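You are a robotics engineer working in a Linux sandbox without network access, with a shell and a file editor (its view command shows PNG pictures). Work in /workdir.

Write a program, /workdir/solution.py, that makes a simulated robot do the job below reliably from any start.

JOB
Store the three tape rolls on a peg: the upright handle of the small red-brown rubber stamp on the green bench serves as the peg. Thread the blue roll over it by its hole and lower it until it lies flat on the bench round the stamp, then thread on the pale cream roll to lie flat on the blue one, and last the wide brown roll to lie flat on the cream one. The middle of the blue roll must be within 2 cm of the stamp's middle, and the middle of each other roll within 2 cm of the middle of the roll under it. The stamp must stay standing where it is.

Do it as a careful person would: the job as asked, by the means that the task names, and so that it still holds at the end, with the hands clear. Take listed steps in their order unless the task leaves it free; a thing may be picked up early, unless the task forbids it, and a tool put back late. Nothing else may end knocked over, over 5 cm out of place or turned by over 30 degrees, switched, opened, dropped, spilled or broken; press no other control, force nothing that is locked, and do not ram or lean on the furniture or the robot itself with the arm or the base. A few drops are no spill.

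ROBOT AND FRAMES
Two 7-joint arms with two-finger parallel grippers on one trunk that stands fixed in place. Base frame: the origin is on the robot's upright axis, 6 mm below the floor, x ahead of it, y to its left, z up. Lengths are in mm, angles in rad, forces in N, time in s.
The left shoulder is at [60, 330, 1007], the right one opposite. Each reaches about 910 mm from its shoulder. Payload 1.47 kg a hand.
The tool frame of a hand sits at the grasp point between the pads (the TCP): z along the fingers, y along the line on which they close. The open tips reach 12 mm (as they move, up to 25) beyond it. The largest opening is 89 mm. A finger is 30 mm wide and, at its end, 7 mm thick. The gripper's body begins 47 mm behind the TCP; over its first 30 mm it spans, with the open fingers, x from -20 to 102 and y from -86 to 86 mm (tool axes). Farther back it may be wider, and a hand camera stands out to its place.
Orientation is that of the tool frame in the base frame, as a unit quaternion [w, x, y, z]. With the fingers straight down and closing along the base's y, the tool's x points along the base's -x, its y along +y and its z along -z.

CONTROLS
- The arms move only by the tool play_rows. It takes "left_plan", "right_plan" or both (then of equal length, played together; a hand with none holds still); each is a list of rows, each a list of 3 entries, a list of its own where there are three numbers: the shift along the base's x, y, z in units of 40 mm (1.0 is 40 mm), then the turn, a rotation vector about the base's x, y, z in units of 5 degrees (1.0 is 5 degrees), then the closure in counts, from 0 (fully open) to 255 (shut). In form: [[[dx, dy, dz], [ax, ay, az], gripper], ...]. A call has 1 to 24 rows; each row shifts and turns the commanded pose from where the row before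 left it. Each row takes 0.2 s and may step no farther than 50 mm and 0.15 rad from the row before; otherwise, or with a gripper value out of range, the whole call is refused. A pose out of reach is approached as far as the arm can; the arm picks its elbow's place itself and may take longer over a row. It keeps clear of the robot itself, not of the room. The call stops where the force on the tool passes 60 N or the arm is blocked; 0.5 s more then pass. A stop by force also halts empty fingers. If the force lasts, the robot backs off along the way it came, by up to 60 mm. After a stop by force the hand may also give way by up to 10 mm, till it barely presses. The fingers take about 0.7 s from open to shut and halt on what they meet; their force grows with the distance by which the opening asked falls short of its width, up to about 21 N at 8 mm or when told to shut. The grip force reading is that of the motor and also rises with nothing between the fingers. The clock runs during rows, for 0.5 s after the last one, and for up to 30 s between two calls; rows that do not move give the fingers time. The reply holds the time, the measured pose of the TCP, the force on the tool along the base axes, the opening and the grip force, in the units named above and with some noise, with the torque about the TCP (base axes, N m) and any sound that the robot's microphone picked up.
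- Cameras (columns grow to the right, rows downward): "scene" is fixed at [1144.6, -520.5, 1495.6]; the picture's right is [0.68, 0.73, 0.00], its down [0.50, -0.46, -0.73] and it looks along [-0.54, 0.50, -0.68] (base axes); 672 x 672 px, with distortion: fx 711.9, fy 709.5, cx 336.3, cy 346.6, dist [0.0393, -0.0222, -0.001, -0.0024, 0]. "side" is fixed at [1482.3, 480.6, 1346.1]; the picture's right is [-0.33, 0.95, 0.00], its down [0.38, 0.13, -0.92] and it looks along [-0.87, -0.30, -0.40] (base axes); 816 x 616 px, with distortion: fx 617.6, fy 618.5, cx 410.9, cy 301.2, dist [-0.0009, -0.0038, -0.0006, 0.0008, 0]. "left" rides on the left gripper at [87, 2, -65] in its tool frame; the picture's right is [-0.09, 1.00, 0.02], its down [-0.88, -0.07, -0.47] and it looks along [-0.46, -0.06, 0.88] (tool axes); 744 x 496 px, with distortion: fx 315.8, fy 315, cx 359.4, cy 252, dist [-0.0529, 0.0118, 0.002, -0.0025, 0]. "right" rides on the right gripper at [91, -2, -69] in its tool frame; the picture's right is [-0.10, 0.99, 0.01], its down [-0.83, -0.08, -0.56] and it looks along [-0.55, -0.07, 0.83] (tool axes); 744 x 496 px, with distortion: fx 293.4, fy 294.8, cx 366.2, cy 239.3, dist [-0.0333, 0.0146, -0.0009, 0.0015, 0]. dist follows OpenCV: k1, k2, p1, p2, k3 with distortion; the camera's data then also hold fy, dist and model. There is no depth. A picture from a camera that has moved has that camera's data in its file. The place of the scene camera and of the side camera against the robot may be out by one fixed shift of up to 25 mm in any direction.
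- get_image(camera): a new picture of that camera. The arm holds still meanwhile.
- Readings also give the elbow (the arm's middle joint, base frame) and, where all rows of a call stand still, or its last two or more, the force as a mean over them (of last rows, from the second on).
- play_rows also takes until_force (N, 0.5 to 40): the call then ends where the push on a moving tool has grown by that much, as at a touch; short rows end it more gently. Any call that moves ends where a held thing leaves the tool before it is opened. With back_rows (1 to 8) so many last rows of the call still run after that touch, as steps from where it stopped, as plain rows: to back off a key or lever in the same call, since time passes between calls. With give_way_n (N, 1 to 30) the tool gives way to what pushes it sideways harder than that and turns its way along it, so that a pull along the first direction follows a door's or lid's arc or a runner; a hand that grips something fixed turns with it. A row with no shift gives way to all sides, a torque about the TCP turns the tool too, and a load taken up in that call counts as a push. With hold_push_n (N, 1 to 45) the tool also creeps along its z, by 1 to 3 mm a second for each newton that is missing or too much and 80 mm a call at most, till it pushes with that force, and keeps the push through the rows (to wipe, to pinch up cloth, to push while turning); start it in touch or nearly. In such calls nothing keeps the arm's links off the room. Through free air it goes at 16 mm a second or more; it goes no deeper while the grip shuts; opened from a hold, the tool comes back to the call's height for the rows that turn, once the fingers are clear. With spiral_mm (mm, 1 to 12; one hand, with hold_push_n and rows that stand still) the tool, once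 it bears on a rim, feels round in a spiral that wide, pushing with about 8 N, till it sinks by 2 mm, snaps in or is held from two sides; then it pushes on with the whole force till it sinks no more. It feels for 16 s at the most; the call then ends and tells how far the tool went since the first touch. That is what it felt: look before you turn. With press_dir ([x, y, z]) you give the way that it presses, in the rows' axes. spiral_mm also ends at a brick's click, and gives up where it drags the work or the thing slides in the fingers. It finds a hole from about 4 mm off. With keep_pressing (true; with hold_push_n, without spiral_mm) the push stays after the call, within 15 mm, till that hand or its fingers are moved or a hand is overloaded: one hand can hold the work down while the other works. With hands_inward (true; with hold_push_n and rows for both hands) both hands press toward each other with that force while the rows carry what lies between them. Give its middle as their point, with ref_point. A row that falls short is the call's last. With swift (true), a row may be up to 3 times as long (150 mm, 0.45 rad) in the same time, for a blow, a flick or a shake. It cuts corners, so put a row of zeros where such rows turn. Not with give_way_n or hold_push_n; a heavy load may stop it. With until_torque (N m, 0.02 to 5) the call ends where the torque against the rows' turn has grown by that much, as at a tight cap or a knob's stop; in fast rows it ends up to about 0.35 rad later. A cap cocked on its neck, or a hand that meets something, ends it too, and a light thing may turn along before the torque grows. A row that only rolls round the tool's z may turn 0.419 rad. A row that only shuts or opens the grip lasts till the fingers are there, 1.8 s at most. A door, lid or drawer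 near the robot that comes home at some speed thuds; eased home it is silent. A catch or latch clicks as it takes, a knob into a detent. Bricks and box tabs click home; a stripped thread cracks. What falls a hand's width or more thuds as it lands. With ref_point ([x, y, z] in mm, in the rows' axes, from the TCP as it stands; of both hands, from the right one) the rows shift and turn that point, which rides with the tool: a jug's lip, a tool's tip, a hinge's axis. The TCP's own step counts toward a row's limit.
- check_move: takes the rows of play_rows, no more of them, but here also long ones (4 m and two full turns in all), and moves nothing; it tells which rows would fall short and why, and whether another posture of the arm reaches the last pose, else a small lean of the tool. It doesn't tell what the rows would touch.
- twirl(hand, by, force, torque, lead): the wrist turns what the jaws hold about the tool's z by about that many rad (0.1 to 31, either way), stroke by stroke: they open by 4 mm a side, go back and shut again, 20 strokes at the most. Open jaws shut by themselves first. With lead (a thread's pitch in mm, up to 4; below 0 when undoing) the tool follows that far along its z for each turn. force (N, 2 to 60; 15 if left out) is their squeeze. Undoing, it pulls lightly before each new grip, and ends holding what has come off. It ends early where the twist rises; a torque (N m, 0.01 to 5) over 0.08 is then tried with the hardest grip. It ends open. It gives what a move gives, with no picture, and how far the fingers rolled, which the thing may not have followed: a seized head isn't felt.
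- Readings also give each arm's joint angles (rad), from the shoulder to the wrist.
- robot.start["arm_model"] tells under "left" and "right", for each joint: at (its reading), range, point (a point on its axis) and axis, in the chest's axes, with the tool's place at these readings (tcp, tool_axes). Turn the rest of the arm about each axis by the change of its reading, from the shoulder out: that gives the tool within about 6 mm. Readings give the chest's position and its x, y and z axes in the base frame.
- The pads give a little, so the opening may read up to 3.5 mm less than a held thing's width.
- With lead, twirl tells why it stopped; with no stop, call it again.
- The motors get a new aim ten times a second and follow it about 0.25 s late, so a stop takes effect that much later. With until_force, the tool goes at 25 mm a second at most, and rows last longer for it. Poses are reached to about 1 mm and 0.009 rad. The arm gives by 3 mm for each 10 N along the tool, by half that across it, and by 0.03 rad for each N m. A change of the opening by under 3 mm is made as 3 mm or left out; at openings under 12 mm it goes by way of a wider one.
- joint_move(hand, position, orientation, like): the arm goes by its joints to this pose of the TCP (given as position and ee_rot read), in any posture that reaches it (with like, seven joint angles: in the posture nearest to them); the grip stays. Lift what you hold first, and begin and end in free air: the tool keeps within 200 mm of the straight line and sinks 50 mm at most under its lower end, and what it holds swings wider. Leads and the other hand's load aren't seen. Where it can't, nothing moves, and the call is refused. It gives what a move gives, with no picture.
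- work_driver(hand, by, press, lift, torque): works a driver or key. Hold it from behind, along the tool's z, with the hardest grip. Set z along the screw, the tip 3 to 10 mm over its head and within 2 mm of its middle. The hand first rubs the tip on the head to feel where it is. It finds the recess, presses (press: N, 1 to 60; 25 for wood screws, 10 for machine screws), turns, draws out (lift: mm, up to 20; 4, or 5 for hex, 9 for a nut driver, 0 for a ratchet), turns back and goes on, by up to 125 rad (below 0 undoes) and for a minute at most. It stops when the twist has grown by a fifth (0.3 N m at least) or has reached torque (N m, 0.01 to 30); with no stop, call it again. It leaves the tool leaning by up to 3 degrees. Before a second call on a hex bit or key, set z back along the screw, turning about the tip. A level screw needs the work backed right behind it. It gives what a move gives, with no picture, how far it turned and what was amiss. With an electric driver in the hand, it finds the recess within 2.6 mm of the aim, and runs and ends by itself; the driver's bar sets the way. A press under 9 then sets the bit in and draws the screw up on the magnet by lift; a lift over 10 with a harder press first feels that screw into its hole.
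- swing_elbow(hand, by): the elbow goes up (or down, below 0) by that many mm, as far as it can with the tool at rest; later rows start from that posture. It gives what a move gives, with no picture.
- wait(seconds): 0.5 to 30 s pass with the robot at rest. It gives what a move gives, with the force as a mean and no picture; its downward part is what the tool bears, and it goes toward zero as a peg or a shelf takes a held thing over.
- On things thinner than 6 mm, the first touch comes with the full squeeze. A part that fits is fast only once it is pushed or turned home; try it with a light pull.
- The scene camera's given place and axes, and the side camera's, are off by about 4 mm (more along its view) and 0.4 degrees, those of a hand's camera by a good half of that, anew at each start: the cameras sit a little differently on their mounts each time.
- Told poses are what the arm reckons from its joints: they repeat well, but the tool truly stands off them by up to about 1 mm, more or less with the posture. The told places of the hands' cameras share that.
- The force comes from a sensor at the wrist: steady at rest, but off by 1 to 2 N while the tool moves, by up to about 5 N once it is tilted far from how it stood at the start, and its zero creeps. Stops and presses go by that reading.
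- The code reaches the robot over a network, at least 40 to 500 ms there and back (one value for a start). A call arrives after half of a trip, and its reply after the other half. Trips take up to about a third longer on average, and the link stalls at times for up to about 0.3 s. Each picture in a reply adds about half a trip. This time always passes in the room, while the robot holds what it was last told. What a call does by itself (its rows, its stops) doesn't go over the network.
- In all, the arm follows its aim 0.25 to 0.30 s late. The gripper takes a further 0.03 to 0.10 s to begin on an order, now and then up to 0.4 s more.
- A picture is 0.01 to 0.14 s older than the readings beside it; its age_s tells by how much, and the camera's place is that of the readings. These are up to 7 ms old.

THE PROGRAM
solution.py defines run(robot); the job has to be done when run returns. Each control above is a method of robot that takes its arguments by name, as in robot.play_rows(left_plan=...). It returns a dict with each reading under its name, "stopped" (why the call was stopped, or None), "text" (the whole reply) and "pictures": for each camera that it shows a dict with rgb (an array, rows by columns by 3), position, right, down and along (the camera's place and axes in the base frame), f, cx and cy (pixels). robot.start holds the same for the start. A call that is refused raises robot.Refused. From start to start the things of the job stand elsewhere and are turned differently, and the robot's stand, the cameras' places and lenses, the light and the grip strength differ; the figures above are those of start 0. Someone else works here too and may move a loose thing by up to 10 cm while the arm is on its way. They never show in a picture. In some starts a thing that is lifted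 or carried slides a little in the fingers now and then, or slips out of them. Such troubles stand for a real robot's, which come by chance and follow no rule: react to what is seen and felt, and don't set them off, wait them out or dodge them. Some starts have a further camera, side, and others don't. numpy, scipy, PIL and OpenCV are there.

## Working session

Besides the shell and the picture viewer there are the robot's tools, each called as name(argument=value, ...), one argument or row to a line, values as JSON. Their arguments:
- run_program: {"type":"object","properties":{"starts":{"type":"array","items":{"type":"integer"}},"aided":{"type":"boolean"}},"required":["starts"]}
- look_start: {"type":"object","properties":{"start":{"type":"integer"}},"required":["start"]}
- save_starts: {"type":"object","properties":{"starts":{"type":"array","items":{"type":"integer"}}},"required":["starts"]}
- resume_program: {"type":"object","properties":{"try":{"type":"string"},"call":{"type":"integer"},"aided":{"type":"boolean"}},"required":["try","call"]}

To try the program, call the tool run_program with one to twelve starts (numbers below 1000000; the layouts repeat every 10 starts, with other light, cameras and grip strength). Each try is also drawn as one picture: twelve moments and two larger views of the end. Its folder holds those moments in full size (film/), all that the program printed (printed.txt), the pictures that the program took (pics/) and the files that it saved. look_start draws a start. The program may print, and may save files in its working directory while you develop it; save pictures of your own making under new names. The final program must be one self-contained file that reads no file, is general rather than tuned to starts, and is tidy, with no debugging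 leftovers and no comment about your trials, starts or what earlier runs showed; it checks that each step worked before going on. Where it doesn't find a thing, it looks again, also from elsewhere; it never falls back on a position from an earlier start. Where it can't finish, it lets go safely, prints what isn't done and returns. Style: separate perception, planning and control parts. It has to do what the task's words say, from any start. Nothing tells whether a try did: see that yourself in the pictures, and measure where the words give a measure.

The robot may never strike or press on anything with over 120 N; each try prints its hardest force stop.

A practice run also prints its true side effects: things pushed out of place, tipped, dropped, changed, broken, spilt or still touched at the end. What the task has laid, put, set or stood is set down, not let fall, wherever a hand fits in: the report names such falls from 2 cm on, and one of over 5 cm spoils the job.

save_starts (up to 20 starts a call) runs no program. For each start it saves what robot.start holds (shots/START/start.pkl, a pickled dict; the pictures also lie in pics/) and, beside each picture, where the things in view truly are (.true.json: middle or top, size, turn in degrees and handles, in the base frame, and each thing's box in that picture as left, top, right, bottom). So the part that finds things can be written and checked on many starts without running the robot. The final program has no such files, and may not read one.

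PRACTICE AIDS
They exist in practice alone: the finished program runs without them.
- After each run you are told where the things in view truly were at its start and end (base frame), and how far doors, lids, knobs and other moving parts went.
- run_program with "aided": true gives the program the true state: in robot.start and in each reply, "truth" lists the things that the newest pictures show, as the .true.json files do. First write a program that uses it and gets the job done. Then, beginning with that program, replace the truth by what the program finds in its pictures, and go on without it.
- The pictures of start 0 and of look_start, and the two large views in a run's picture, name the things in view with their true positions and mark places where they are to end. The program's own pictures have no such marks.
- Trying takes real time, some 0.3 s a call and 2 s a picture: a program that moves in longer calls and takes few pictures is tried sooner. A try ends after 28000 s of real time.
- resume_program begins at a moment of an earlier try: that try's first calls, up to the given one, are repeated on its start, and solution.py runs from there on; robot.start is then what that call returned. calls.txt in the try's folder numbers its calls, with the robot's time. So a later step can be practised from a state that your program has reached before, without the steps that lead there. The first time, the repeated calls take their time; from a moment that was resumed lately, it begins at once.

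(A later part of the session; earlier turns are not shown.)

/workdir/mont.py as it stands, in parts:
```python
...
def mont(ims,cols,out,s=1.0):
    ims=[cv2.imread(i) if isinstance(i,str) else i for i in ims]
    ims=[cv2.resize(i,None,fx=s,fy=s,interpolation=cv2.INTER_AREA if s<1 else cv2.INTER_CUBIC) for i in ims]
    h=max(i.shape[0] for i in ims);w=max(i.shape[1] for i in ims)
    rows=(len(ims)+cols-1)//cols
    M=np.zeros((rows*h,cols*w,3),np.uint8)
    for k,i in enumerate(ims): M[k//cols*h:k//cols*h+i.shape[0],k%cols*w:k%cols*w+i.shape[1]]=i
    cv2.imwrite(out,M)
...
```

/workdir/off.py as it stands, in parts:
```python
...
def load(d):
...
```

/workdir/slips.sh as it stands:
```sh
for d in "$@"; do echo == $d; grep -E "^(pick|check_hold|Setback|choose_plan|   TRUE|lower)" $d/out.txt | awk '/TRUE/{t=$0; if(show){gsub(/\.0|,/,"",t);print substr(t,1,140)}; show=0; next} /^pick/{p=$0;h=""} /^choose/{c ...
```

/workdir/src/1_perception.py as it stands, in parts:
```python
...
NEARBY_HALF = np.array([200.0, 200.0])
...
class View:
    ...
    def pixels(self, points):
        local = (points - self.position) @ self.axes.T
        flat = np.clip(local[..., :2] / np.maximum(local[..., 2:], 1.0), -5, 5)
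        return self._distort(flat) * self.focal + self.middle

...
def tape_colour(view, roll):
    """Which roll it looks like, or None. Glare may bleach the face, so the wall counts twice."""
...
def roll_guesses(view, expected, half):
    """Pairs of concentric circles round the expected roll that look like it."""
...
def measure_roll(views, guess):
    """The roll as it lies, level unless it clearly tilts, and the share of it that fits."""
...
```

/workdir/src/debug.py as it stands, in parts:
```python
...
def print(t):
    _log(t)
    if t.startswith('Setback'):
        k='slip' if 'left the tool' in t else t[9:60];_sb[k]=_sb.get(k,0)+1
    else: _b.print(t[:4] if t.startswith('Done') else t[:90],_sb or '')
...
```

run_program(
  starts=[40,41,42,43,44,45,46,47,48,49,33,34],
  aided=true,
)

```text
start 40: the program ran to its end; ended at 221 s after 134 calls; force stops 0; side effects: none; picture: runs/019_start40/film.png
truly, at the start (base frame, mm): masking tape middle [735.0, 94.0, 778.0], turned -80.0 degrees; bench back top [649.0, 161.0, 766.0], turned 90.0 degrees; clear tape roll middle [693.0, -238.0, 778.0], turned 129.0 degrees; brown tape roll middle [595.0, 308.0, 790.0], turned 74.0 degrees; rubber stamp middle [673.0, -38.0, 805.0], turned 90.0 degrees
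truly, at the end (base frame, mm): masking tape middle [672.0, -38.0, 778.0], turned -90.0 degrees; bench back top [649.0, 161.0, 766.0], turned 90.0 degrees; clear tape roll middle [674.0, -37.0, 803.0], turned 171.0 degrees; brown tape roll middle [672.0, -38.0, 839.0], turned 54.0 degrees; rubber stamp middle [673.0, -38.0, 805.0], turned 90.0 degrees
truly, parts that move: kitchen scale tare button slides from 0 (shut) to 2 (open) mm: -0 at the start, -0 to -0 on the way, -0 at the end
Done

start 41: the program ran to its end; ended at 191 s after 127 calls; force stops 0; side effects: none; picture: runs/019_start41/film.png
truly, at the start (base frame, mm): masking tape middle [585.0, 138.0, 780.0], turned 24.0 degrees; bench back top [645.0, 200.0, 768.0], turned 91.0 degrees; clear tape roll middle [718.0, -182.0, 780.0], turned 9.0 degrees; brown tape roll middle [631.0, 385.0, 792.0], turned -4.0 degrees; rubber stamp middle [707.0, 35.0, 807.0], turned 91.0 degrees
truly, at the end (base frame, mm): masking tape middle [707.0, 35.0, 780.0], turned 15.0 degrees; bench back top [645.0, 200.0, 768.0], turned 91.0 degrees; clear tape roll middle [706.0, 36.0, 805.0], turned 9.0 degrees; brown tape roll middle [708.0, 35.0, 841.0], turned -23.0 degrees; rubber stamp middle [707.0, 35.0, 807.0], turned 91.0 degrees
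truly, parts that move: kitchen scale tare button slides from 0 (shut) to 2 (open) mm: -0 at the start, -0 to -0 on the way, -0 at the end
Done

start 42: the program ran to its end; ended at 230 s after 159 calls; force stops 0; side effects: none; picture: runs/019_start42/film.png
truly, at the start (base frame, mm): masking tape middle [817.0, 20.0, 773.0], turned -89.0 degrees; bench back top [729.0, 110.0, 760.0], turned 89.0 degrees; clear tape roll middle [701.0, -273.0, 772.0], turned -20.0 degrees; brown tape roll middle [720.0, 207.0, 784.0], turned 92.0 degrees; rubber stamp middle [754.0, -98.0, 799.0], turned 89.0 degrees
truly, at the end (base frame, mm): masking tape middle [754.0, -98.0, 773.0], turned -106.0 degrees; bench back top [729.0, 110.0, 760.0], turned 89.0 degrees; clear tape roll middle [755.0, -98.0, 797.0], turned -11.0 degrees; brown tape roll middle [755.0, -98.0, 833.0], turned 79.0 degrees; rubber stamp middle [754.0, -98.0, 799.0], turned 89.0 degrees
truly, parts that move: kitchen scale tare button slides from 0 (shut) to 2 (open) mm: -0 at the start, -0 to -0 on the way, -0 at the end
Done {'slip': 1}

start 43: the program ran to its end; ended at 199 s after 134 calls; force stops 0; side effects: none; picture: runs/019_start43/film.png
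truly, at the start (base frame, mm): masking tape middle [613.0, 154.0, 773.0], turned -104.0 degrees; bench back top [677.0, 103.0, 761.0], turned 87.0 degrees; clear tape roll middle [595.0, -242.0, 773.0], turned 54.0 degrees; brown tape roll middle [616.0, 314.0, 785.0], turned -105.0 degrees; rubber stamp middle [680.0, -54.0, 800.0], turned 87.0 degrees
truly, at the end (base frame, mm): masking tape middle [679.0, -53.0, 773.0], turned -116.0 degrees; bench back top [677.0, 103.0, 761.0], turned 87.0 degrees; clear tape roll middle [680.0, -55.0, 798.0], turned 67.0 degrees; brown tape roll middle [681.0, -55.0, 834.0], turned -127.0 degrees; rubber stamp middle [680.0, -54.0, 800.0], turned 87.0 degrees
truly, parts that move: kitchen scale tare button slides from 0 (shut) to 2 (open) mm: -0 at the start, -0 to -0 on the way, -0 at the end
Done

start 44: the program ran to its end; ended at 201 s after 134 calls; force stops 0; side effects: none; picture: runs/019_start44/film.png
truly, at the start (base frame, mm): masking tape middle [780.0, 87.0, 771.0], turned -179.0 degrees; bench back top [734.0, 152.0, 758.0], turned 87.0 degrees; clear tape roll middle [765.0, -314.0, 770.0], turned 42.0 degrees; brown tape roll middle [818.0, 266.0, 782.0], turned 81.0 degrees; rubber stamp middle [779.0, -30.0, 797.0], turned 87.0 degrees; dusty plastic strip middle [801.0, 749.0, 775.0], turned 93.0 degrees; dusty plastic strip middle [793.0, 744.0, 761.0], turned 89.0 degrees; dusty plastic strip middle [797.0, 746.0, 765.0], turned 92.0 degrees; dusty plastic strip middle [805.0, 740.0, 770.0], turned 82.0 degrees; dusty plastic strip middle [806.0, 749.0, 770.0], turned 82.0 degrees; dusty plastic strip middle [807.0, 769.0, 780.0], turned 78.0 degrees; dusty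 plastic strip middle [798.0, 753.0, 761.0], turned 89.0 degrees; dusty plastic strip middle [796.0, 763.0, 761.0], turned 88.0 degrees; dusty plastic strip middle [807.0, 726.0, 761.0], turned 89.0 degrees; dusty plastic strip middle [806.0, 759.0, 770.0], turned 82.0 degrees; dusty plastic strip middle [801.0, 764.0, 765.0], turned 92.0 degrees
truly, at the end (base frame, mm): masking tape middle [779.0, -31.0, 771.0], turned 177.0 degrees; bench back top [734.0, 152.0, 758.0], turned 87.0 degrees; clear tape roll middle [780.0, -30.0, 795.0], turned 95.0 degrees; brown tape roll middle [778.0, -30.0, 831.0], turned 61.0 degrees; rubber stamp middle [779.0, -30.0, 797.0], turned 87.0 degrees
truly, parts that move: kitchen scale tare button slides from 0 (shut) to 2 (open) mm: -0 at the start, -0 to -0 on the way, -0 at the end
Done

start 45: the program ran to its end; ended at 190 s after 134 calls; force stops 0; side effects: none; picture: runs/019_start45/film.png
truly, at the start (base frame, mm): masking tape middle [744.0, 72.0, 769.0], turned -60.0 degrees; bench back top [654.0, 153.0, 757.0], turned 89.0 degrees; clear tape roll middle [653.0, -300.0, 769.0], turned 137.0 degrees; brown tape roll middle [576.0, 276.0, 781.0], turned 75.0 degrees; rubber stamp middle [604.0, -103.0, 796.0], turned 89.0 degrees
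truly, at the end (base frame, mm): masking tape middle [602.0, -103.0, 769.0], turned -69.0 degrees; bench back top [654.0, 153.0, 757.0], turned 89.0 degrees; clear tape roll middle [604.0, -103.0, 794.0], turned 174.0 degrees; brown tape roll middle [604.0, -105.0, 830.0], turned 41.0 degrees; rubber stamp middle [603.0, -103.0, 796.0], turned 89.0 degrees
truly, parts that move: kitchen scale tare button slides from 0 (shut) to 2 (open) mm: -0 at the start, -0 to -0 on the way, -0 at the end
Done

start 46: the program ran to its end; ended at 196 s after 134 calls; force stops 0; side effects: none; picture: runs/019_start46/film.png
truly, at the start (base frame, mm): masking tape middle [639.0, 155.0, 773.0], turned -95.0 degrees; bench back top [675.0, 61.0, 761.0], turned 86.0 degrees; clear tape roll middle [587.0, -285.0, 773.0], turned 73.0 degrees; brown tape roll middle [804.0, 243.0, 785.0], turned 35.0 degrees; rubber stamp middle [749.0, -183.0, 800.0], turned 86.0 degrees
truly, at the end (base frame, mm): masking tape middle [748.0, -184.0, 773.0], turned -102.0 degrees; bench back top [675.0, 61.0, 761.0], turned 86.0 degrees; clear tape roll middle [749.0, -182.0, 798.0], turned 72.0 degrees; brown tape roll middle [749.0, -184.0, 834.0], turned 34.0 degrees; rubber stamp middle [749.0, -183.0, 800.0], turned 86.0 degrees; kitchen scale middle [846.0, -416.0, 770.0], turned 48.0 degrees
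truly, parts that move: kitchen scale tare button slides from 0 (shut) to 2 (open) mm: -0 at the start, -0 to -0 on the way, -0 at the end
Done

start 47: the program ran to its end; ended at 199 s after 134 calls; force stops 0; side effects: none; picture: runs/019_start47/film.png
truly, at the start (base frame, mm): masking tape middle [713.0, 40.0, 766.0], turned 26.0 degrees; bench back top [731.0, 71.0, 753.0], turned 83.0 degrees; clear tape roll middle [610.0, -327.0, 765.0], turned 61.0 degrees; brown tape roll middle [743.0, 179.0, 777.0], turned 172.0 degrees; rubber stamp middle [744.0, -121.0, 792.0], turned 83.0 degrees
truly, at the end (base frame, mm): masking tape middle [744.0, -120.0, 766.0], turned 17.0 degrees; bench back top [731.0, 71.0, 753.0], turned 83.0 degrees; clear tape roll middle [744.0, -120.0, 790.0], turned 70.0 degrees; brown tape roll middle [744.0, -123.0, 826.0], turned 160.0 degrees; rubber stamp middle [744.0, -121.0, 792.0], turned 83.0 degrees
truly, parts that move: kitchen scale tare button slides from 0 (shut) to 2 (open) mm: -0 at the start, -0 to -0 on the way, -0 at the end
Done

start 48: the program ran to its end; ended at 196 s after 134 calls; force stops 0; side effects: none; picture: runs/019_start48/film.png
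truly, at the start (base frame, mm): masking tape middle [610.0, 70.0, 780.0], turned 142.0 degrees; bench back top [680.0, 102.0, 768.0], turned 87.0 degrees; clear tape roll middle [638.0, -312.0, 780.0], turned 28.0 degrees; brown tape roll middle [700.0, 260.0, 792.0], turned -178.0 degrees; rubber stamp middle [634.0, -95.0, 807.0], turned 87.0 degrees
truly, at the end (base frame, mm): masking tape middle [634.0, -96.0, 780.0], turned 139.0 degrees; bench back top [680.0, 102.0, 768.0], turned 87.0 degrees; clear tape roll middle [633.0, -95.0, 805.0], turned 59.0 degrees; brown tape roll middle [633.0, -96.0, 841.0], turned 162.0 degrees; rubber stamp middle [634.0, -95.0, 807.0], turned 87.0 degrees
truly, parts that move: kitchen scale tare button slides from 0 (shut) to 2 (open) mm: -0 at the start, -0 to -0 on the way, -0 at the end
Done

start 49: the program ran to its end; ended at 188 s after 134 calls; force stops 0; side effects: none; picture: runs/019_start49/film.png
truly, at the start (base frame, mm): masking tape middle [800.0, 101.0, 780.0], turned -82.0 degrees; bench back top [743.0, 86.0, 767.0], turned 86.0 degrees; clear tape roll middle [729.0, -320.0, 779.0], turned -157.0 degrees; brown tape roll middle [704.0, 280.0, 791.0], turned 25.0 degrees; rubber stamp middle [675.0, -119.0, 806.0], turned 86.0 degrees
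truly, at the end (base frame, mm): masking tape middle [674.0, -119.0, 780.0], turned -104.0 degrees; bench back top [743.0, 86.0, 767.0], turned 86.0 degrees; clear tape roll middle [674.0, -118.0, 804.0], turned -135.0 degrees; brown tape roll middle [675.0, -120.0, 840.0], turned -5.0 degrees; rubber stamp middle [675.0, -119.0, 806.0], turned 86.0 degrees
truly, parts that move: kitchen scale tare button slides from 0 (shut) to 2 (open) mm: -0 at the start, -0 to -0 on the way, -0 at the end
Done

start 33: the program ran to its end; ended at 242 s after 134 calls; force stops 0; side effects: none; picture: runs/019_start33/film.png
truly, at the start (base frame, mm): masking tape middle [613.0, 155.0, 773.0], turned -104.0 degrees; bench back top [677.0, 103.0, 761.0], turned 87.0 degrees; clear tape roll middle [595.0, -242.0, 773.0], turned 54.0 degrees; brown tape roll middle [616.0, 314.0, 785.0], turned -105.0 degrees; rubber stamp middle [680.0, -54.0, 800.0], turned 87.0 degrees
truly, at the end (base frame, mm): masking tape middle [680.0, -55.0, 773.0], turned -118.0 degrees; bench back top [677.0, 103.0, 761.0], turned 87.0 degrees; clear tape roll middle [680.0, -53.0, 798.0], turned 67.0 degrees; brown tape roll middle [680.0, -54.0, 834.0], turned -126.0 degrees; rubber stamp middle [680.0, -54.0, 800.0], turned 87.0 degrees
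truly, parts that move: kitchen scale tare button slides from 0 (shut) to 2 (open) mm: -0 at the start, -0 to -0 on the way, -0 at the end
Done

start 34: the program ran to its end; ended at 215 s after 134 calls; force stops 0; side effects: none; picture: runs/019_start34/film.png
truly, at the start (base frame, mm): masking tape middle [780.0, 87.0, 771.0], turned -179.0 degrees; bench back top [734.0, 152.0, 758.0], turned 87.0 degrees; clear tape roll middle [765.0, -314.0, 770.0], turned 42.0 degrees; brown tape roll middle [818.0, 266.0, 782.0], turned 81.0 degrees; rubber stamp middle [779.0, -30.0, 797.0], turned 87.0 degrees
truly, at the end (base frame, mm): masking tape middle [778.0, -31.0, 771.0], turned 173.0 degrees; bench back top [734.0, 152.0, 758.0], turned 87.0 degrees; clear tape roll middle [779.0, -29.0, 795.0], turned 96.0 degrees; brown tape roll middle [779.0, -32.0, 831.0], turned 61.0 degrees; rubber stamp middle [779.0, -30.0, 797.0], turned 87.0 degrees
truly, parts that move: kitchen scale tare button slides from 0 (shut) to 2 (open) mm: -0 at the start, -0 to -0 on the way, -0 at the end
Done
```

View /workdir/runs/019_start42/film.png

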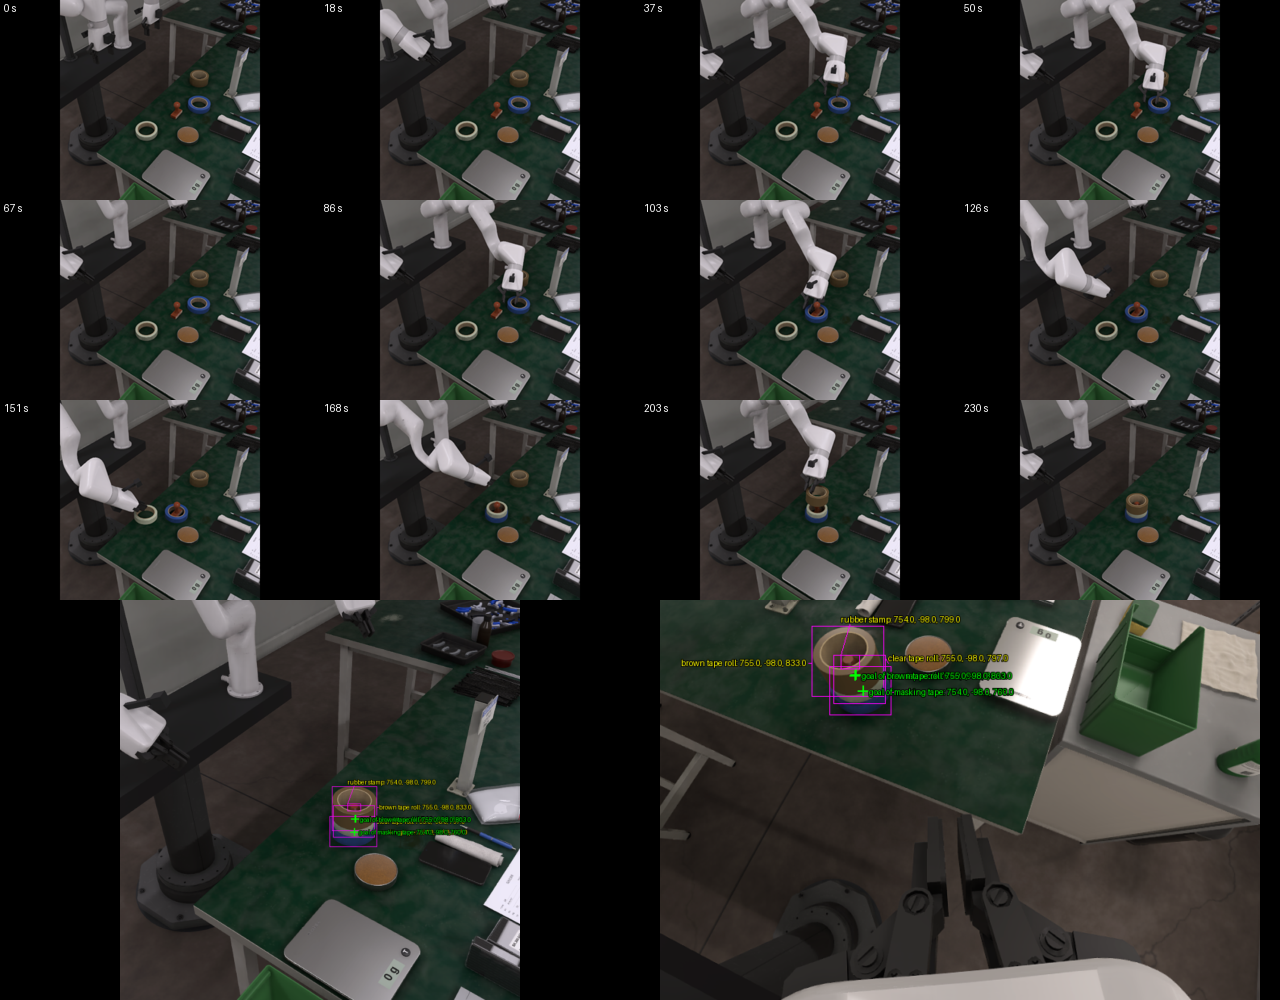

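```bash
cd /workdir && sh slips.sh runs/019_start42; cat runs/019_start42/out.txt | cut -c1-170; grep -h check_hold runs/019_*/out.txt | awk '{print $(NF-1)}' | sed 's/tilt//; s/@.*//' | sort -n | tail -8 | tr '\n' ' '
```

```text
== runs/019_start42
left 1 -70 271   stopped in row 5 (left hand): the held 
   TRUE blue[816 17 773]t0 cream[701 -273 772]t0 brown[720 207 784]t0 stamp[754 -98 799]t0y89
survey 4 [] stamp[753.6 -97.2 764.7] yaw87.2 s1.02 blue[816.5  20.1 789.7] r37.5/56.0 tilt0.0 cream[ 698.8 -271.3  788.7] r37.5/50.0 tilt0.0 brown[720.2 207.1 812.7] r37.
   TRUE blue[817.0, 20.0, 773.0]t0 cream[701.0, -273.0, 772.0]t0 brown[720.0, 207.0, 784.0]t0 stamp[754.0, -98.0, 799.0]t0y89.0
choose_plan True left 1 -70 271 28.0 [753.6 -97.2 764.7]
inspect_stamp stamp[754.3 -98.  760.6] yaw89.0 s1.02 [754.3 -98.  760.6]
inspect_roll blue[817.   20.2 786.4] r37.5/56.1 tilt0.0
pick 51.2 [772.6  10.  795.2] 20.7 [ 0.  -0.   0.5]
Setback: stopped in row 5 (left hand): the held thing left the tool; the commanded pose is now the measured one
survey 8 [] stamp[753.1 -97.4 765.3] yaw87.5 s1.01 blue[815.9  16.4 790.3] r37.5/56.1 tilt0.0 cream[ 698.4 -271.3  789.3] r37.5/50.0 tilt0.0 brown[720.7 207.3 813.3] r37.
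   TRUE blue[816.0, 17.0, 773.0]t0 cream[701.0, -273.0, 772.0]t0 brown[720.0, 207.0, 784.0]t0 stamp[754.0, -98.0, 799.0]t0y89.0
choose_plan True left 1 -70 272 28.0 [753.1 -97.4 765.3]
inspect_stamp stamp[754.4 -97.8 761.6] yaw89.0 s1.01 [754.4 -97.8 761.6]
inspect_roll blue[815.6  17.  785.7] r37.7/56.3 tilt0.0
pick 87.7 [770.5   6.9 793.8] 21.6 [-0.   0.   0.5]
check_hold blue[814.8  18.1 888.1] r37.7/56.3 tilt0.8 21.6
check_hold blue[754.1 -98.2 887.8] r37.7/56.3 tilt0.1 21.3
lower 96.3 False [ 0.3 -0.1 32.3]
check_hold blue[754.4 -98.  819.2] r37.7/56.3 tilt0.3 21.3
lower 102.2 True [-0.1 -0.3 -0.1]
survey 12 ['blue'] stamp[754.4 -97.8 761.6] yaw89.0 s1.01 blue[754.4 -97.8 786.8] r37.7/56.3 tilt0.0 cream[ 698.8 -271.4  785.6] r37.5/50.0 tilt0.0 brown[720.2 207.5 809.
   TRUE blue[754.0, -98.0, 773.0]t0 cream[701.0, -273.0, 772.0]t0 brown[720.0, 207.0, 784.0]t0 stamp[754.0, -98.0, 799.0]t0y89.0
choose_plan True right -1 60 70 28.0 [754.4 -97.8 786.8]
inspect_stack stamp[753.9 -98.8 763.2] yaw89.0 s1.01 [753.9 -98.8 788.4]
inspect_roll cream[ 698.8 -273.2  788.9] r37.1/49.6 tilt0.0
pick 148.8 [ 660.1 -257.2  794.8] 15.9 [ 0.  -0.   4.3]
check_hold cream[ 698.6 -272.1  888. ] r37.1/49.6 tilt2.1 15.9
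check_hold cream[753.9 -99.1 888. ] r37.1/49.6 tilt0.5 15.6
lower 158.5 False [-0.7 -0.6 13.5]
check_hold cream[753.4 -99.8 825.9] r37.1/49.6 tilt0.1 15.6
lower 162.1 True [1.  0.1 2.9]
survey 16 ['blue', 'cream'] stamp[753.9 -98.8 763.2] yaw89.0 s1.01 blue[753.9 -98.8 788.4] r37.7/56.3 tilt0.0 cream[753.9 -98.8 812.2] r37.1/49.6 tilt0.0 brown[720.6 207.
   TRUE blue[754.0, -98.0, 773.0]t0 cream[755.0, -98.0, 797.0]t0 brown[720.0, 207.0, 784.0]t0 stamp[754.0, -98.0, 799.0]t0y89.0
choose_plan True left 1 -70 -80 28.0 [753.9 -98.8 812.2]
inspect_stack stamp[754.4 -97.8 761. ] yaw89.0 s1.01 [754.4 -97.8 810. ]
inspect_roll brown[720.2 207.3 809.4] r37.5/51.7 tilt0.0
pick 197.7 [679.7 197.5 813.9] 21.3 [0.  0.  0.5]
check_hold brown[720.4 206.7 910.7] r37.5/51.7 tilt1.5 21.3
check_hold brown[754.6 -98.7 909.1] r37.5/51.7 tilt2.4 20.1
lower 206.6 False [ 0.2  0.3 14. ]
check_hold brown[754.6 -97.6 872. ] r37.5/51.7 tilt0.6 20.1
lower 210.4 True [0.7 0.1 2.2]
inspect_stack stamp[754.9 -98.3 760.4] yaw89.0 s1.01 [754.9 -98.3 857.4]
survey 19 ['blue', 'cream', 'brown'] stamp[754.9 -98.3 760.4] yaw89.0 s1.01 blue[754.9 -98.3 785.6] r37.7/56.3 tilt0.0 cream[754.9 -98.3 809.4] r37.1/49.6 tilt0.0 brown[7
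   TRUE blue[754.0, -98.0, 773.0]t0 cream[755.0, -98.0, 797.0]t0 brown[755.0, -98.0, 833.0]t0 stamp[754.0, -98.0, 799.0]t0y89.0
Done: the blue, cream and brown rolls lie stacked round the stamp.
2.1 2.2 2.3 2.4 2.5 2.6 2.8 4.1 
```

run_program(
  starts=[1050,2161,3272,4383,5494,6505,7616,8727,9838,10949,11052,12164],
  aided=true,
)

```text
start 1050: the program ran to its end; ended at 182 s after 134 calls; force stops 0; side effects: none; picture: runs/020_start1050/film.png
truly, at the start (base frame, mm): masking tape middle [735.0, 94.0, 778.0], turned -80.0 degrees; bench back top [649.0, 161.0, 766.0], turned 90.0 degrees; clear tape roll middle [693.0, -238.0, 778.0], turned 129.0 degrees; brown tape roll middle [595.0, 308.0, 790.0], turned 74.0 degrees; rubber stamp middle [673.0, -38.0, 805.0], turned 90.0 degrees
truly, at the end (base frame, mm): masking tape middle [673.0, -37.0, 778.0], turned -90.0 degrees; bench back top [649.0, 161.0, 766.0], turned 90.0 degrees; clear tape roll middle [672.0, -38.0, 803.0], turned 169.0 degrees; brown tape roll middle [674.0, -39.0, 839.0], turned 53.0 degrees; rubber stamp middle [673.0, -38.0, 805.0], turned 90.0 degrees
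truly, parts that move: kitchen scale tare button slides from 0 (shut) to 2 (open) mm: -0 at the start, -0 to -0 on the way, -0 at the end
Done

start 2161: the program ran to its end; ended at 193 s after 127 calls; force stops 0; side effects: none; picture: runs/020_start2161/film.png
truly, at the start (base frame, mm): masking tape middle [585.0, 138.0, 780.0], turned 23.0 degrees; bench back top [645.0, 200.0, 768.0], turned 91.0 degrees; clear tape roll middle [717.0, -182.0, 780.0], turned 9.0 degrees; brown tape roll middle [632.0, 385.0, 792.0], turned -4.0 degrees; rubber stamp middle [707.0, 35.0, 807.0], turned 91.0 degrees
truly, at the end (base frame, mm): masking tape middle [706.0, 35.0, 780.0], turned 13.0 degrees; bench back top [645.0, 200.0, 768.0], turned 91.0 degrees; clear tape roll middle [707.0, 35.0, 805.0], turned 7.0 degrees; brown tape roll middle [707.0, 34.0, 841.0], turned -21.0 degrees; rubber stamp middle [707.0, 35.0, 807.0], turned 91.0 degrees
truly, parts that move: kitchen scale tare button slides from 0 (shut) to 2 (open) mm: -0 at the start, -0 to -0 on the way, -0 at the end
Done

start 3272: the program ran to its end; ended at 194 s after 134 calls; force stops 0; side effects: none; picture: runs/020_start3272/film.png
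truly, at the start (base frame, mm): masking tape middle [817.0, 20.0, 773.0], turned -89.0 degrees; bench back top [729.0, 110.0, 760.0], turned 89.0 degrees; clear tape roll middle [701.0, -273.0, 772.0], turned -20.0 degrees; brown tape roll middle [720.0, 207.0, 784.0], turned 92.0 degrees; rubber stamp middle [754.0, -98.0, 799.0], turned 89.0 degrees
truly, at the end (base frame, mm): masking tape middle [754.0, -100.0, 773.0], turned -107.0 degrees; bench back top [729.0, 110.0, 760.0], turned 89.0 degrees; clear tape roll middle [754.0, -98.0, 797.0], turned -9.0 degrees; brown tape roll middle [754.0, -99.0, 833.0], turned 74.0 degrees; rubber stamp middle [754.0, -98.0, 799.0], turned 89.0 degrees
truly, parts that move: kitchen scale tare button slides from 0 (shut) to 2 (open) mm: -0 at the start, -0 to -0 on the way, -0 at the end
Done

start 4383: the program ran to its end; ended at 199 s after 134 calls; force stops 0; side effects: none; picture: runs/020_start4383/film.png
truly, at the start (base frame, mm): masking tape middle [613.0, 155.0, 773.0], turned -104.0 degrees; bench back top [677.0, 103.0, 761.0], turned 87.0 degrees; clear tape roll middle [595.0, -242.0, 773.0], turned 54.0 degrees; brown tape roll middle [616.0, 314.0, 785.0], turned -105.0 degrees; rubber stamp middle [680.0, -54.0, 800.0], turned 87.0 degrees
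truly, at the end (base frame, mm): masking tape middle [680.0, -54.0, 773.0], turned -115.0 degrees; bench back top [677.0, 103.0, 761.0], turned 87.0 degrees; clear tape roll middle [679.0, -54.0, 798.0], turned 62.0 degrees; brown tape roll middle [680.0, -54.0, 834.0], turned -127.0 degrees; rubber stamp middle [680.0, -54.0, 800.0], turned 87.0 degrees
truly, parts that move: kitchen scale tare button slides from 0 (shut) to 2 (open) mm: -0 at the start, -0 to -0 on the way, -0 at the end
Done

start 5494: the program ran to its end; ended at 195 s after 134 calls; force stops 0; side effects: none; picture: runs/020_start5494/film.png
truly, at the start (base frame, mm): masking tape middle [780.0, 87.0, 771.0], turned -179.0 degrees; bench back top [734.0, 152.0, 758.0], turned 87.0 degrees; clear tape roll middle [765.0, -314.0, 770.0], turned 42.0 degrees; brown tape roll middle [818.0, 266.0, 782.0], turned 81.0 degrees; rubber stamp middle [779.0, -30.0, 797.0], turned 87.0 degrees
truly, at the end (base frame, mm): masking tape middle [779.0, -30.0, 771.0], turned 174.0 degrees; bench back top [734.0, 152.0, 758.0], turned 87.0 degrees; clear tape roll middle [779.0, -30.0, 795.0], turned 95.0 degrees; brown tape roll middle [778.0, -30.0, 831.0], turned 62.0 degrees; rubber stamp middle [779.0, -30.0, 797.0], turned 87.0 degrees
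truly, parts that move: kitchen scale tare button slides from 0 (shut) to 2 (open) mm: -0 at the start, -0 to -0 on the way, -0 at the end
Done

start 6505: the program ran to its end; ended at 243 s after 159 calls; force stops 0; side effects: none; picture: runs/020_start6505/film.png
truly, at the start (base frame, mm): masking tape middle [744.0, 72.0, 769.0], turned -60.0 degrees; bench back top [654.0, 153.0, 757.0], turned 89.0 degrees; clear tape roll middle [653.0, -300.0, 769.0], turned 137.0 degrees; brown tape roll middle [576.0, 276.0, 781.0], turned 75.0 degrees; rubber stamp middle [604.0, -103.0, 796.0], turned 89.0 degrees; dusty plastic strip middle [700.0, 752.0, 774.0], turned 95.0 degrees; dusty plastic strip middle [704.0, 743.0, 769.0], turned 84.0 degrees; dusty plastic strip middle [696.0, 749.0, 764.0], turned 95.0 degrees; dusty plastic strip middle [692.0, 747.0, 759.0], turned 91.0 degrees; dusty plastic strip middle [704.0, 753.0, 769.0], turned 84.0 degrees; dusty plastic strip middle [705.0, 772.0, 778.0], turned 80.0 degrees; dusty plastic strip middle [706.0, 729.0, 759.0], turned 91.0 degrees; dusty plastic strip middle [713.0, 762.0, 778.0], turned 80.0 degrees; dusty plastic strip middle [704.0, 762.0, 769.0], turned 84.0 degrees; dusty plastic strip middle [696.0, 757.0, 759.0], turned 91.0 degrees; dusty plastic strip middle [703.0, 759.0, 764.0], turned 94.0 degrees
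truly, at the end (base frame, mm): masking tape middle [604.0, -103.0, 769.0], turned -66.0 degrees; bench back top [654.0, 153.0, 757.0], turned 89.0 degrees; clear tape roll middle [605.0, -103.0, 794.0], turned -174.0 degrees; brown tape roll middle [604.0, -104.0, 830.0], turned 38.0 degrees; rubber stamp middle [604.0, -103.0, 796.0], turned 89.0 degrees
truly, parts that move: kitchen scale tare button slides from 0 (shut) to 2 (open) mm: -0 at the start, -0 to -0 on the way, -0 at the end
Done {'slip': 1}

start 7616: the program ran to its end; ended at 255 s after 174 calls; force stops 0; side effects: none; picture: runs/020_start7616/film.png
truly, at the start (base frame, mm): masking tape middle [639.0, 155.0, 773.0], turned -95.0 degrees; bench back top [675.0, 61.0, 761.0], turned 86.0 degrees; clear tape roll middle [587.0, -285.0, 773.0], turned 73.0 degrees; brown tape roll middle [804.0, 243.0, 785.0], turned 35.0 degrees; rubber stamp middle [749.0, -183.0, 800.0], turned 86.0 degrees
truly, at the end (base frame, mm): masking tape middle [748.0, -183.0, 773.0], turned -97.0 degrees; bench back top [675.0, 61.0, 761.0], turned 86.0 degrees; clear tape roll middle [750.0, -182.0, 798.0], turned 51.0 degrees; brown tape roll middle [748.0, -185.0, 834.0], turned 25.0 degrees; rubber stamp middle [749.0, -183.0, 800.0], turned 86.0 degrees; kitchen scale middle [846.0, -416.0, 770.0], turned 48.0 degrees
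truly, parts that move: kitchen scale tare button slides from 0 (shut) to 2 (open) mm: -0 at the start, -0 to -0 on the way, -0 at the end
Done {'the cream roll is not seen where it was': 2}

start 8727: the program ran to its end; ended at 245 s after 134 calls; force stops 0; side effects: none; picture: runs/020_start8727/film.png
truly, at the start (base frame, mm): masking tape middle [713.0, 40.0, 766.0], turned 26.0 degrees; bench back top [731.0, 71.0, 753.0], turned 83.0 degrees; clear tape roll middle [610.0, -327.0, 765.0], turned 61.0 degrees; brown tape roll middle [743.0, 179.0, 777.0], turned 172.0 degrees; rubber stamp middle [744.0, -121.0, 792.0], turned 83.0 degrees
truly, at the end (base frame, mm): masking tape middle [743.0, -120.0, 766.0], turned 21.0 degrees; bench back top [731.0, 71.0, 753.0], turned 83.0 degrees; clear tape roll middle [745.0, -120.0, 790.0], turned 71.0 degrees; brown tape roll middle [744.0, -120.0, 826.0], turned 161.0 degrees; rubber stamp middle [744.0, -121.0, 792.0], turned 83.0 degrees
truly, parts that move: kitchen scale tare button slides from 0 (shut) to 2 (open) mm: -0 at the start, -0 to -0 on the way, -0 at the end
Done

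start 9838: the program ran to its end; ended at 238 s after 158 calls; force stops 0; side effects: none; picture: runs/020_start9838/film.png
truly, at the start (base frame, mm): masking tape middle [610.0, 70.0, 780.0], turned 142.0 degrees; bench back top [680.0, 102.0, 768.0], turned 87.0 degrees; clear tape roll middle [638.0, -312.0, 780.0], turned 28.0 degrees; brown tape roll middle [700.0, 260.0, 792.0], turned -178.0 degrees; rubber stamp middle [634.0, -95.0, 807.0], turned 87.0 degrees
truly, at the end (base frame, mm): masking tape middle [633.0, -97.0, 780.0], turned 133.0 degrees; bench back top [680.0, 102.0, 768.0], turned 87.0 degrees; clear tape roll middle [634.0, -93.0, 805.0], turned 57.0 degrees; brown tape roll middle [634.0, -96.0, 841.0], turned 162.0 degrees; rubber stamp middle [634.0, -95.0, 807.0], turned 87.0 degrees
truly, parts that move: kitchen scale tare button slides from 0 (shut) to 2 (open) mm: -0 at the start, -0 to -0 on the way, -0 at the end
Done {'slip': 1}

start 10949: the program ran to its end; ended at 197 s after 134 calls; force stops 0; side effects: none; picture: runs/020_start10949/film.png
truly, at the start (base frame, mm): masking tape middle [800.0, 101.0, 780.0], turned -82.0 degrees; bench back top [743.0, 86.0, 767.0], turned 86.0 degrees; clear tape roll middle [729.0, -320.0, 779.0], turned -157.0 degrees; brown tape roll middle [704.0, 280.0, 791.0], turned 25.0 degrees; rubber stamp middle [675.0, -119.0, 806.0], turned 86.0 degrees
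truly, at the end (base frame, mm): masking tape middle [674.0, -120.0, 780.0], turned -104.0 degrees; bench back top [743.0, 86.0, 767.0], turned 86.0 degrees; clear tape roll middle [674.0, -120.0, 804.0], turned -136.0 degrees; brown tape roll middle [676.0, -120.0, 840.0], turned -4.0 degrees; rubber stamp middle [675.0, -119.0, 806.0], turned 86.0 degrees
truly, parts that move: kitchen scale tare button slides from 0 (shut) to 2 (open) mm: -0 at the start, -0 to -0 on the way, -0 at the end
Done

start 11052: the program ran to its end; ended at 192 s after 134 calls; force stops 0; side effects: none; picture: runs/020_start11052/film.png
truly, at the start (base frame, mm): masking tape middle [817.0, 20.0, 773.0], turned -89.0 degrees; bench back top [729.0, 110.0, 760.0], turned 89.0 degrees; clear tape roll middle [701.0, -273.0, 772.0], turned -20.0 degrees; brown tape roll middle [720.0, 207.0, 784.0], turned 92.0 degrees; rubber stamp middle [754.0, -98.0, 799.0], turned 89.0 degrees
truly, at the end (base frame, mm): masking tape middle [756.0, -99.0, 773.0], turned -107.0 degrees; bench back top [729.0, 110.0, 760.0], turned 89.0 degrees; clear tape roll middle [754.0, -98.0, 797.0], turned -11.0 degrees; brown tape roll middle [755.0, -99.0, 833.0], turned 85.0 degrees; rubber stamp middle [754.0, -98.0, 799.0], turned 89.0 degrees
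truly, parts that move: kitchen scale tare button slides from 0 (shut) to 2 (open) mm: -0 at the start, -0 to -0 on the way, -0 at the end
Done

start 12164: the program ran to its end; ended at 193 s after 134 calls; force stops 0; side effects: none; picture: runs/020_start12164/film.png
truly, at the start (base frame, mm): masking tape middle [780.0, 87.0, 771.0], turned -179.0 degrees; bench back top [734.0, 152.0, 758.0], turned 87.0 degrees; clear tape roll middle [765.0, -314.0, 770.0], turned 42.0 degrees; brown tape roll middle [818.0, 266.0, 782.0], turned 81.0 degrees; rubber stamp middle [779.0, -30.0, 797.0], turned 87.0 degrees
truly, at the end (base frame, mm): masking tape middle [779.0, -31.0, 771.0], turned 173.0 degrees; bench back top [734.0, 152.0, 758.0], turned 87.0 degrees; clear tape roll middle [779.0, -30.0, 795.0], turned 95.0 degrees; brown tape roll middle [778.0, -30.0, 831.0], turned 62.0 degrees; rubber stamp middle [779.0, -30.0, 797.0], turned 87.0 degrees
truly, parts that move: kitchen scale tare button slides from 0 (shut) to 2 (open) mm: -0 at the start, -0 to -0 on the way, -0 at the end
Done
```

```bash
cd /workdir && sed -n 10,32p runs/020_start7616/out.txt | cut -c1-200; sh slips.sh runs/020_start6505 runs/020_start9838; cat off.py mont.py
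```

```text
check_hold blue[ 750.9 -182.5  819. ] r37.7/56.2 tilt0.1 20.0
lower 67.9 True [ 0.3  0.1 -1.7]
survey 8 ['blue'] stamp[ 750.6 -182.9  761.7] yaw85.9 s1.01 blue[ 750.6 -182.9  786.8] r37.7/56.2 tilt0.0 cream[ 589.8 -282.2  785.7] r37.5/50.0 tilt0.0 brown[806.3 244.3 809.7] r37.5/51.7 tilt0.0 
   TRUE blue[748.0, -183.0, 773.0]t0 cream[587.0, -285.0, 773.0]t0 brown[804.0, 243.0, 785.0]t0 stamp[749.0, -183.0, 800.0]t0y86.0
choose_plan True right -1 60 60 28.0 [ 750.6 -182.9  786.8]
inspect_stack stamp[ 750.6 -186.9  761.1] yaw85.9 s1.01 [ 750.6 -186.9  786.2]
Setback: the cream roll is not seen where it was
survey 13 ['blue'] stamp[ 750.6 -186.9  761.1] yaw85.9 s1.01 blue[ 750.6 -186.9  786.2] r37.7/56.2 tilt0.0 cream[ 589.4 -288.   785.1] r37.5/50.0 tilt0.0 brown[806.1 244.6 809.1] r37.5/51.7 tilt0.0 
   TRUE blue[748.0, -183.0, 773.0]t0 cream[587.0, -285.0, 773.0]t0 brown[804.0, 243.0, 785.0]t0 stamp[749.0, -183.0, 800.0]t0y86.0
choose_plan True right -1 40 40 28.0 [ 750.6 -186.9  786.2]
inspect_stack stamp[ 750.1 -187.4  759.3] yaw85.9 s1.01 [ 750.1 -187.4  784.4]
Setback: the cream roll is not seen where it was
survey 17 ['blue'] stamp[ 750.1 -187.4  759.3] yaw85.9 s1.01 blue[ 750.1 -187.4  784.4] r37.7/56.2 tilt0.0 cream[ 590.1 -284.2  783.3] r37.5/50.0 tilt0.0 brown[807.4 244.3 807.3] r37.5/51.7 tilt0.0 
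   TRUE blue[748.0, -183.0, 773.0]t0 cream[587.0, -285.0, 773.0]t0 brown[804.0, 243.0, 785.0]t0 stamp[749.0, -183.0, 800.0]t0y86.0
choose_plan True right 1 50 30 28.0 [ 750.1 -187.4  784.4]
inspect_stack stamp[ 750.1 -187.4  759.5] yaw85.9 s1.01 [ 750.1 -187.4  784.6]
inspect_roll cream[ 588.3 -288.5  787.7] r36.6/48.9 tilt0.0
pick 169.2 [ 616.9 -319.6  796.7] 15.7 [-0.   0.   2.1]
check_hold cream[ 588.  -286.4  881.7] r36.6/48.9 tilt2.4 15.7
check_hold cream[ 750.1 -187.2  883.5] r36.6/48.9 tilt0.6 15.7
lower 178.3 False [ 0.9 -0.2 14. ]
check_hold cream[ 750.6 -187.5  822.9] r36.6/48.9 tilt0.7 15.7
lower 181.8 True [0.3 0.1 5.3]
== runs/020_start6505
right -1 30 70   stopped in row 5 (right hand): the held
   TRUE blue[604 -103 769]t0 cream[658 -288 769]t0 brown[576 276 781]t0 stamp[604 -103 796]t0y89
== runs/020_start9838
left 1 -70 -90   stopped in row 6 (left hand): the held 
   TRUE blue[633 -97 780]t0 cream[634 -93 805]t0 brown[700 261 792]t0 stamp[634 -95 807]t0y87
import glob,json,pickle,time,sys
exec(''.join(open(f).read() for f in sorted(glob.glob('/workdir/src/[0-3]*.py'))))
np.set_printoptions(precision=2,suppress=True,linewidth=200)
def pic(f):
    p=json.load(open(f[:-4]+'.json'));p['rgb']=cv2.imread(f)[...,::-1].copy();return p
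def thing(n,t):
    if n=='stamp': return Stamp(np.array([*t['centre'][:2],t['foot_top_z'][0]]),np.radians(t['yaw']))
    return Roll(n,np.array(t['centre'])+ROLL_HEIGHT[n]/2*UP,HOLE_RADIUS,ROLL_RADIUS[n])
def load(d):
    log=pickle.load(open(d+'/log.pkl','rb'))
    fs=[f for f in sorted(glob.glob(d+'/pics/*.png')) if '/000_' not in f and ('left' in f or 'right' in f)]
    G={h:white_balance(pic(d+f'/pics/000_{h}.png')) for h in HANDS}
    for e,f in zip(log,fs):
        p=pic(f);assert np.allclose(p['position'],e['cam'],atol=.2)
        e['pose']=Pose(e['pos'],e['axes']);e['f']=f
        e['view']=View(p,G[e['hand']]).without([e['pose'].place(q) for q in finger_parts(e['opening'],3.)])
        e['T']={n:thing(n,t) for n,t in e['truth'].items()}
    return log
def stats(S):
    for k,x in S.items():
        x=np.array(x);print(k,len(x),'\n  min',x.min(0),'\n  med',np.median(x,0),'\n  max',x.max(0))
DIRS=sorted(glob.glob('/workdir/runs/00[56]_*'))
import cv2,numpy as np,sys
def mont(ims,cols,out,s=1.0):
    ims=[cv2.imread(i) if isinstance(i,str) else i for i in ims]
    ims=[cv2.resize(i,None,fx=s,fy=s,interpolation=cv2.INTER_AREA if s<1 else cv2.INTER_CUBIC) for i in ims]
    h=max(i.shape[0] for i in ims);w=max(i.shape[1] for i in ims)
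    rows=(len(ims)+cols-1)//cols
    M=np.zeros((rows*h,cols*w,3),np.uint8)
    for k,i in enumerate(ims): M[k//cols*h:k//cols*h+i.shape[0],k%cols*w:k%cols*w+i.shape[1]]=i
    cv2.imwrite(out,M)
if __name__=='__main__':
    mont(sys.argv[4:],int(sys.argv[2]),sys.argv[1],float(sys.argv[3]))
```

```bash
cd /workdir && cat > t12.py <<'E'
from off import *
from mont import mont
L=load('runs/020_start7616');ims=[]
for i,e in enumerate(L):
    if e['tag']=='inspect_roll' and e['hand']=='right':
        T=e['T']['cream'];v=e['view']
        g=roll_guesses(v,T,NEARBY_HALF)
        r,s=measure_roll([v],T)
        print(i,e['f'][-14:],[(round(a,2),b.top) for a,b in g],tape_colour(v,T),r.top,r.inner,r.outer,np.degrees(r.tilt),s)
        im=cv2.imread(e['f']);c=v.pixels(T.top).astype(int)
        ims.append(im[max(c[1]-130,0):c[1]+130,max(c[0]-150,0):c[0]+150])
mont(ims,3,'v/a.png',1.4)
E
python3 t12.py
```

```text
18 /077_right.png [(np.float32(0.36), array([ 366.73, -229.42,  718.24])), (np.float32(0.69), array([ 587.61, -288.2 ,  790.73])), (np.float32(0.29), array([ 807.75, -424.29,  718.24]))] cream [ 588.76 -287.44  785.02] 37.380655372506645 50.08921320009735 0.0 0.9759036144578314
19 /081_right.png [(np.float32(0.62), array([ 586.07, -286.5 ,  788.98]))] cream [ 587.35 -288.24  784.21] 37.52582158669904 49.97887918899075 0.0 0.968944099378882
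26 /102_right.png [(np.float32(0.7), array([ 585.3 , -289.74,  790.69]))] cream [ 587.88 -288.03  784.15] 37.38929134148257 50.08121801156159 0.0 0.9823529411764705
27 /105_right.png [(np.float32(0.64), array([ 586.28, -286.19,  788.96]))] cream [ 586.51 -288.18  783.37] 37.51011726092768 49.98947196071809 1.2074182697257333e-06 0.9753086419753086
34 /125_right.png [(np.float32(0.31), array([ 390.08, -239.56,  730.59])), (np.float32(0.72), array([ 589.52, -286.04,  781.59])), (np.float32(0.31), array([ 787.67, -414.66,  741.6 ]))] cream [ 588.58 -287.91  784.88] 37.391793977273764 50.08158965241002 1.7075472925031877e-06 0.9770114942528736
35 /129_right.png [(np.float32(0.6), array([ 588.59, -286.62,  782.62])), (np.float32(0.26), array([ 761.07, -396.19,  782.62]))] cream [ 587.72 -287.83  783.22] 37.49052542143058 50.005437879985415 4.517745487845102e-06 1.0
36 /137_right.png [(np.float32(0.61), array([ 589.66, -289.6 ,  789.04]))] cream [ 587.8  -288.14  783.38] 37.49391849115982 50.0031348707005 4.517745487845102e-06 1.0
```

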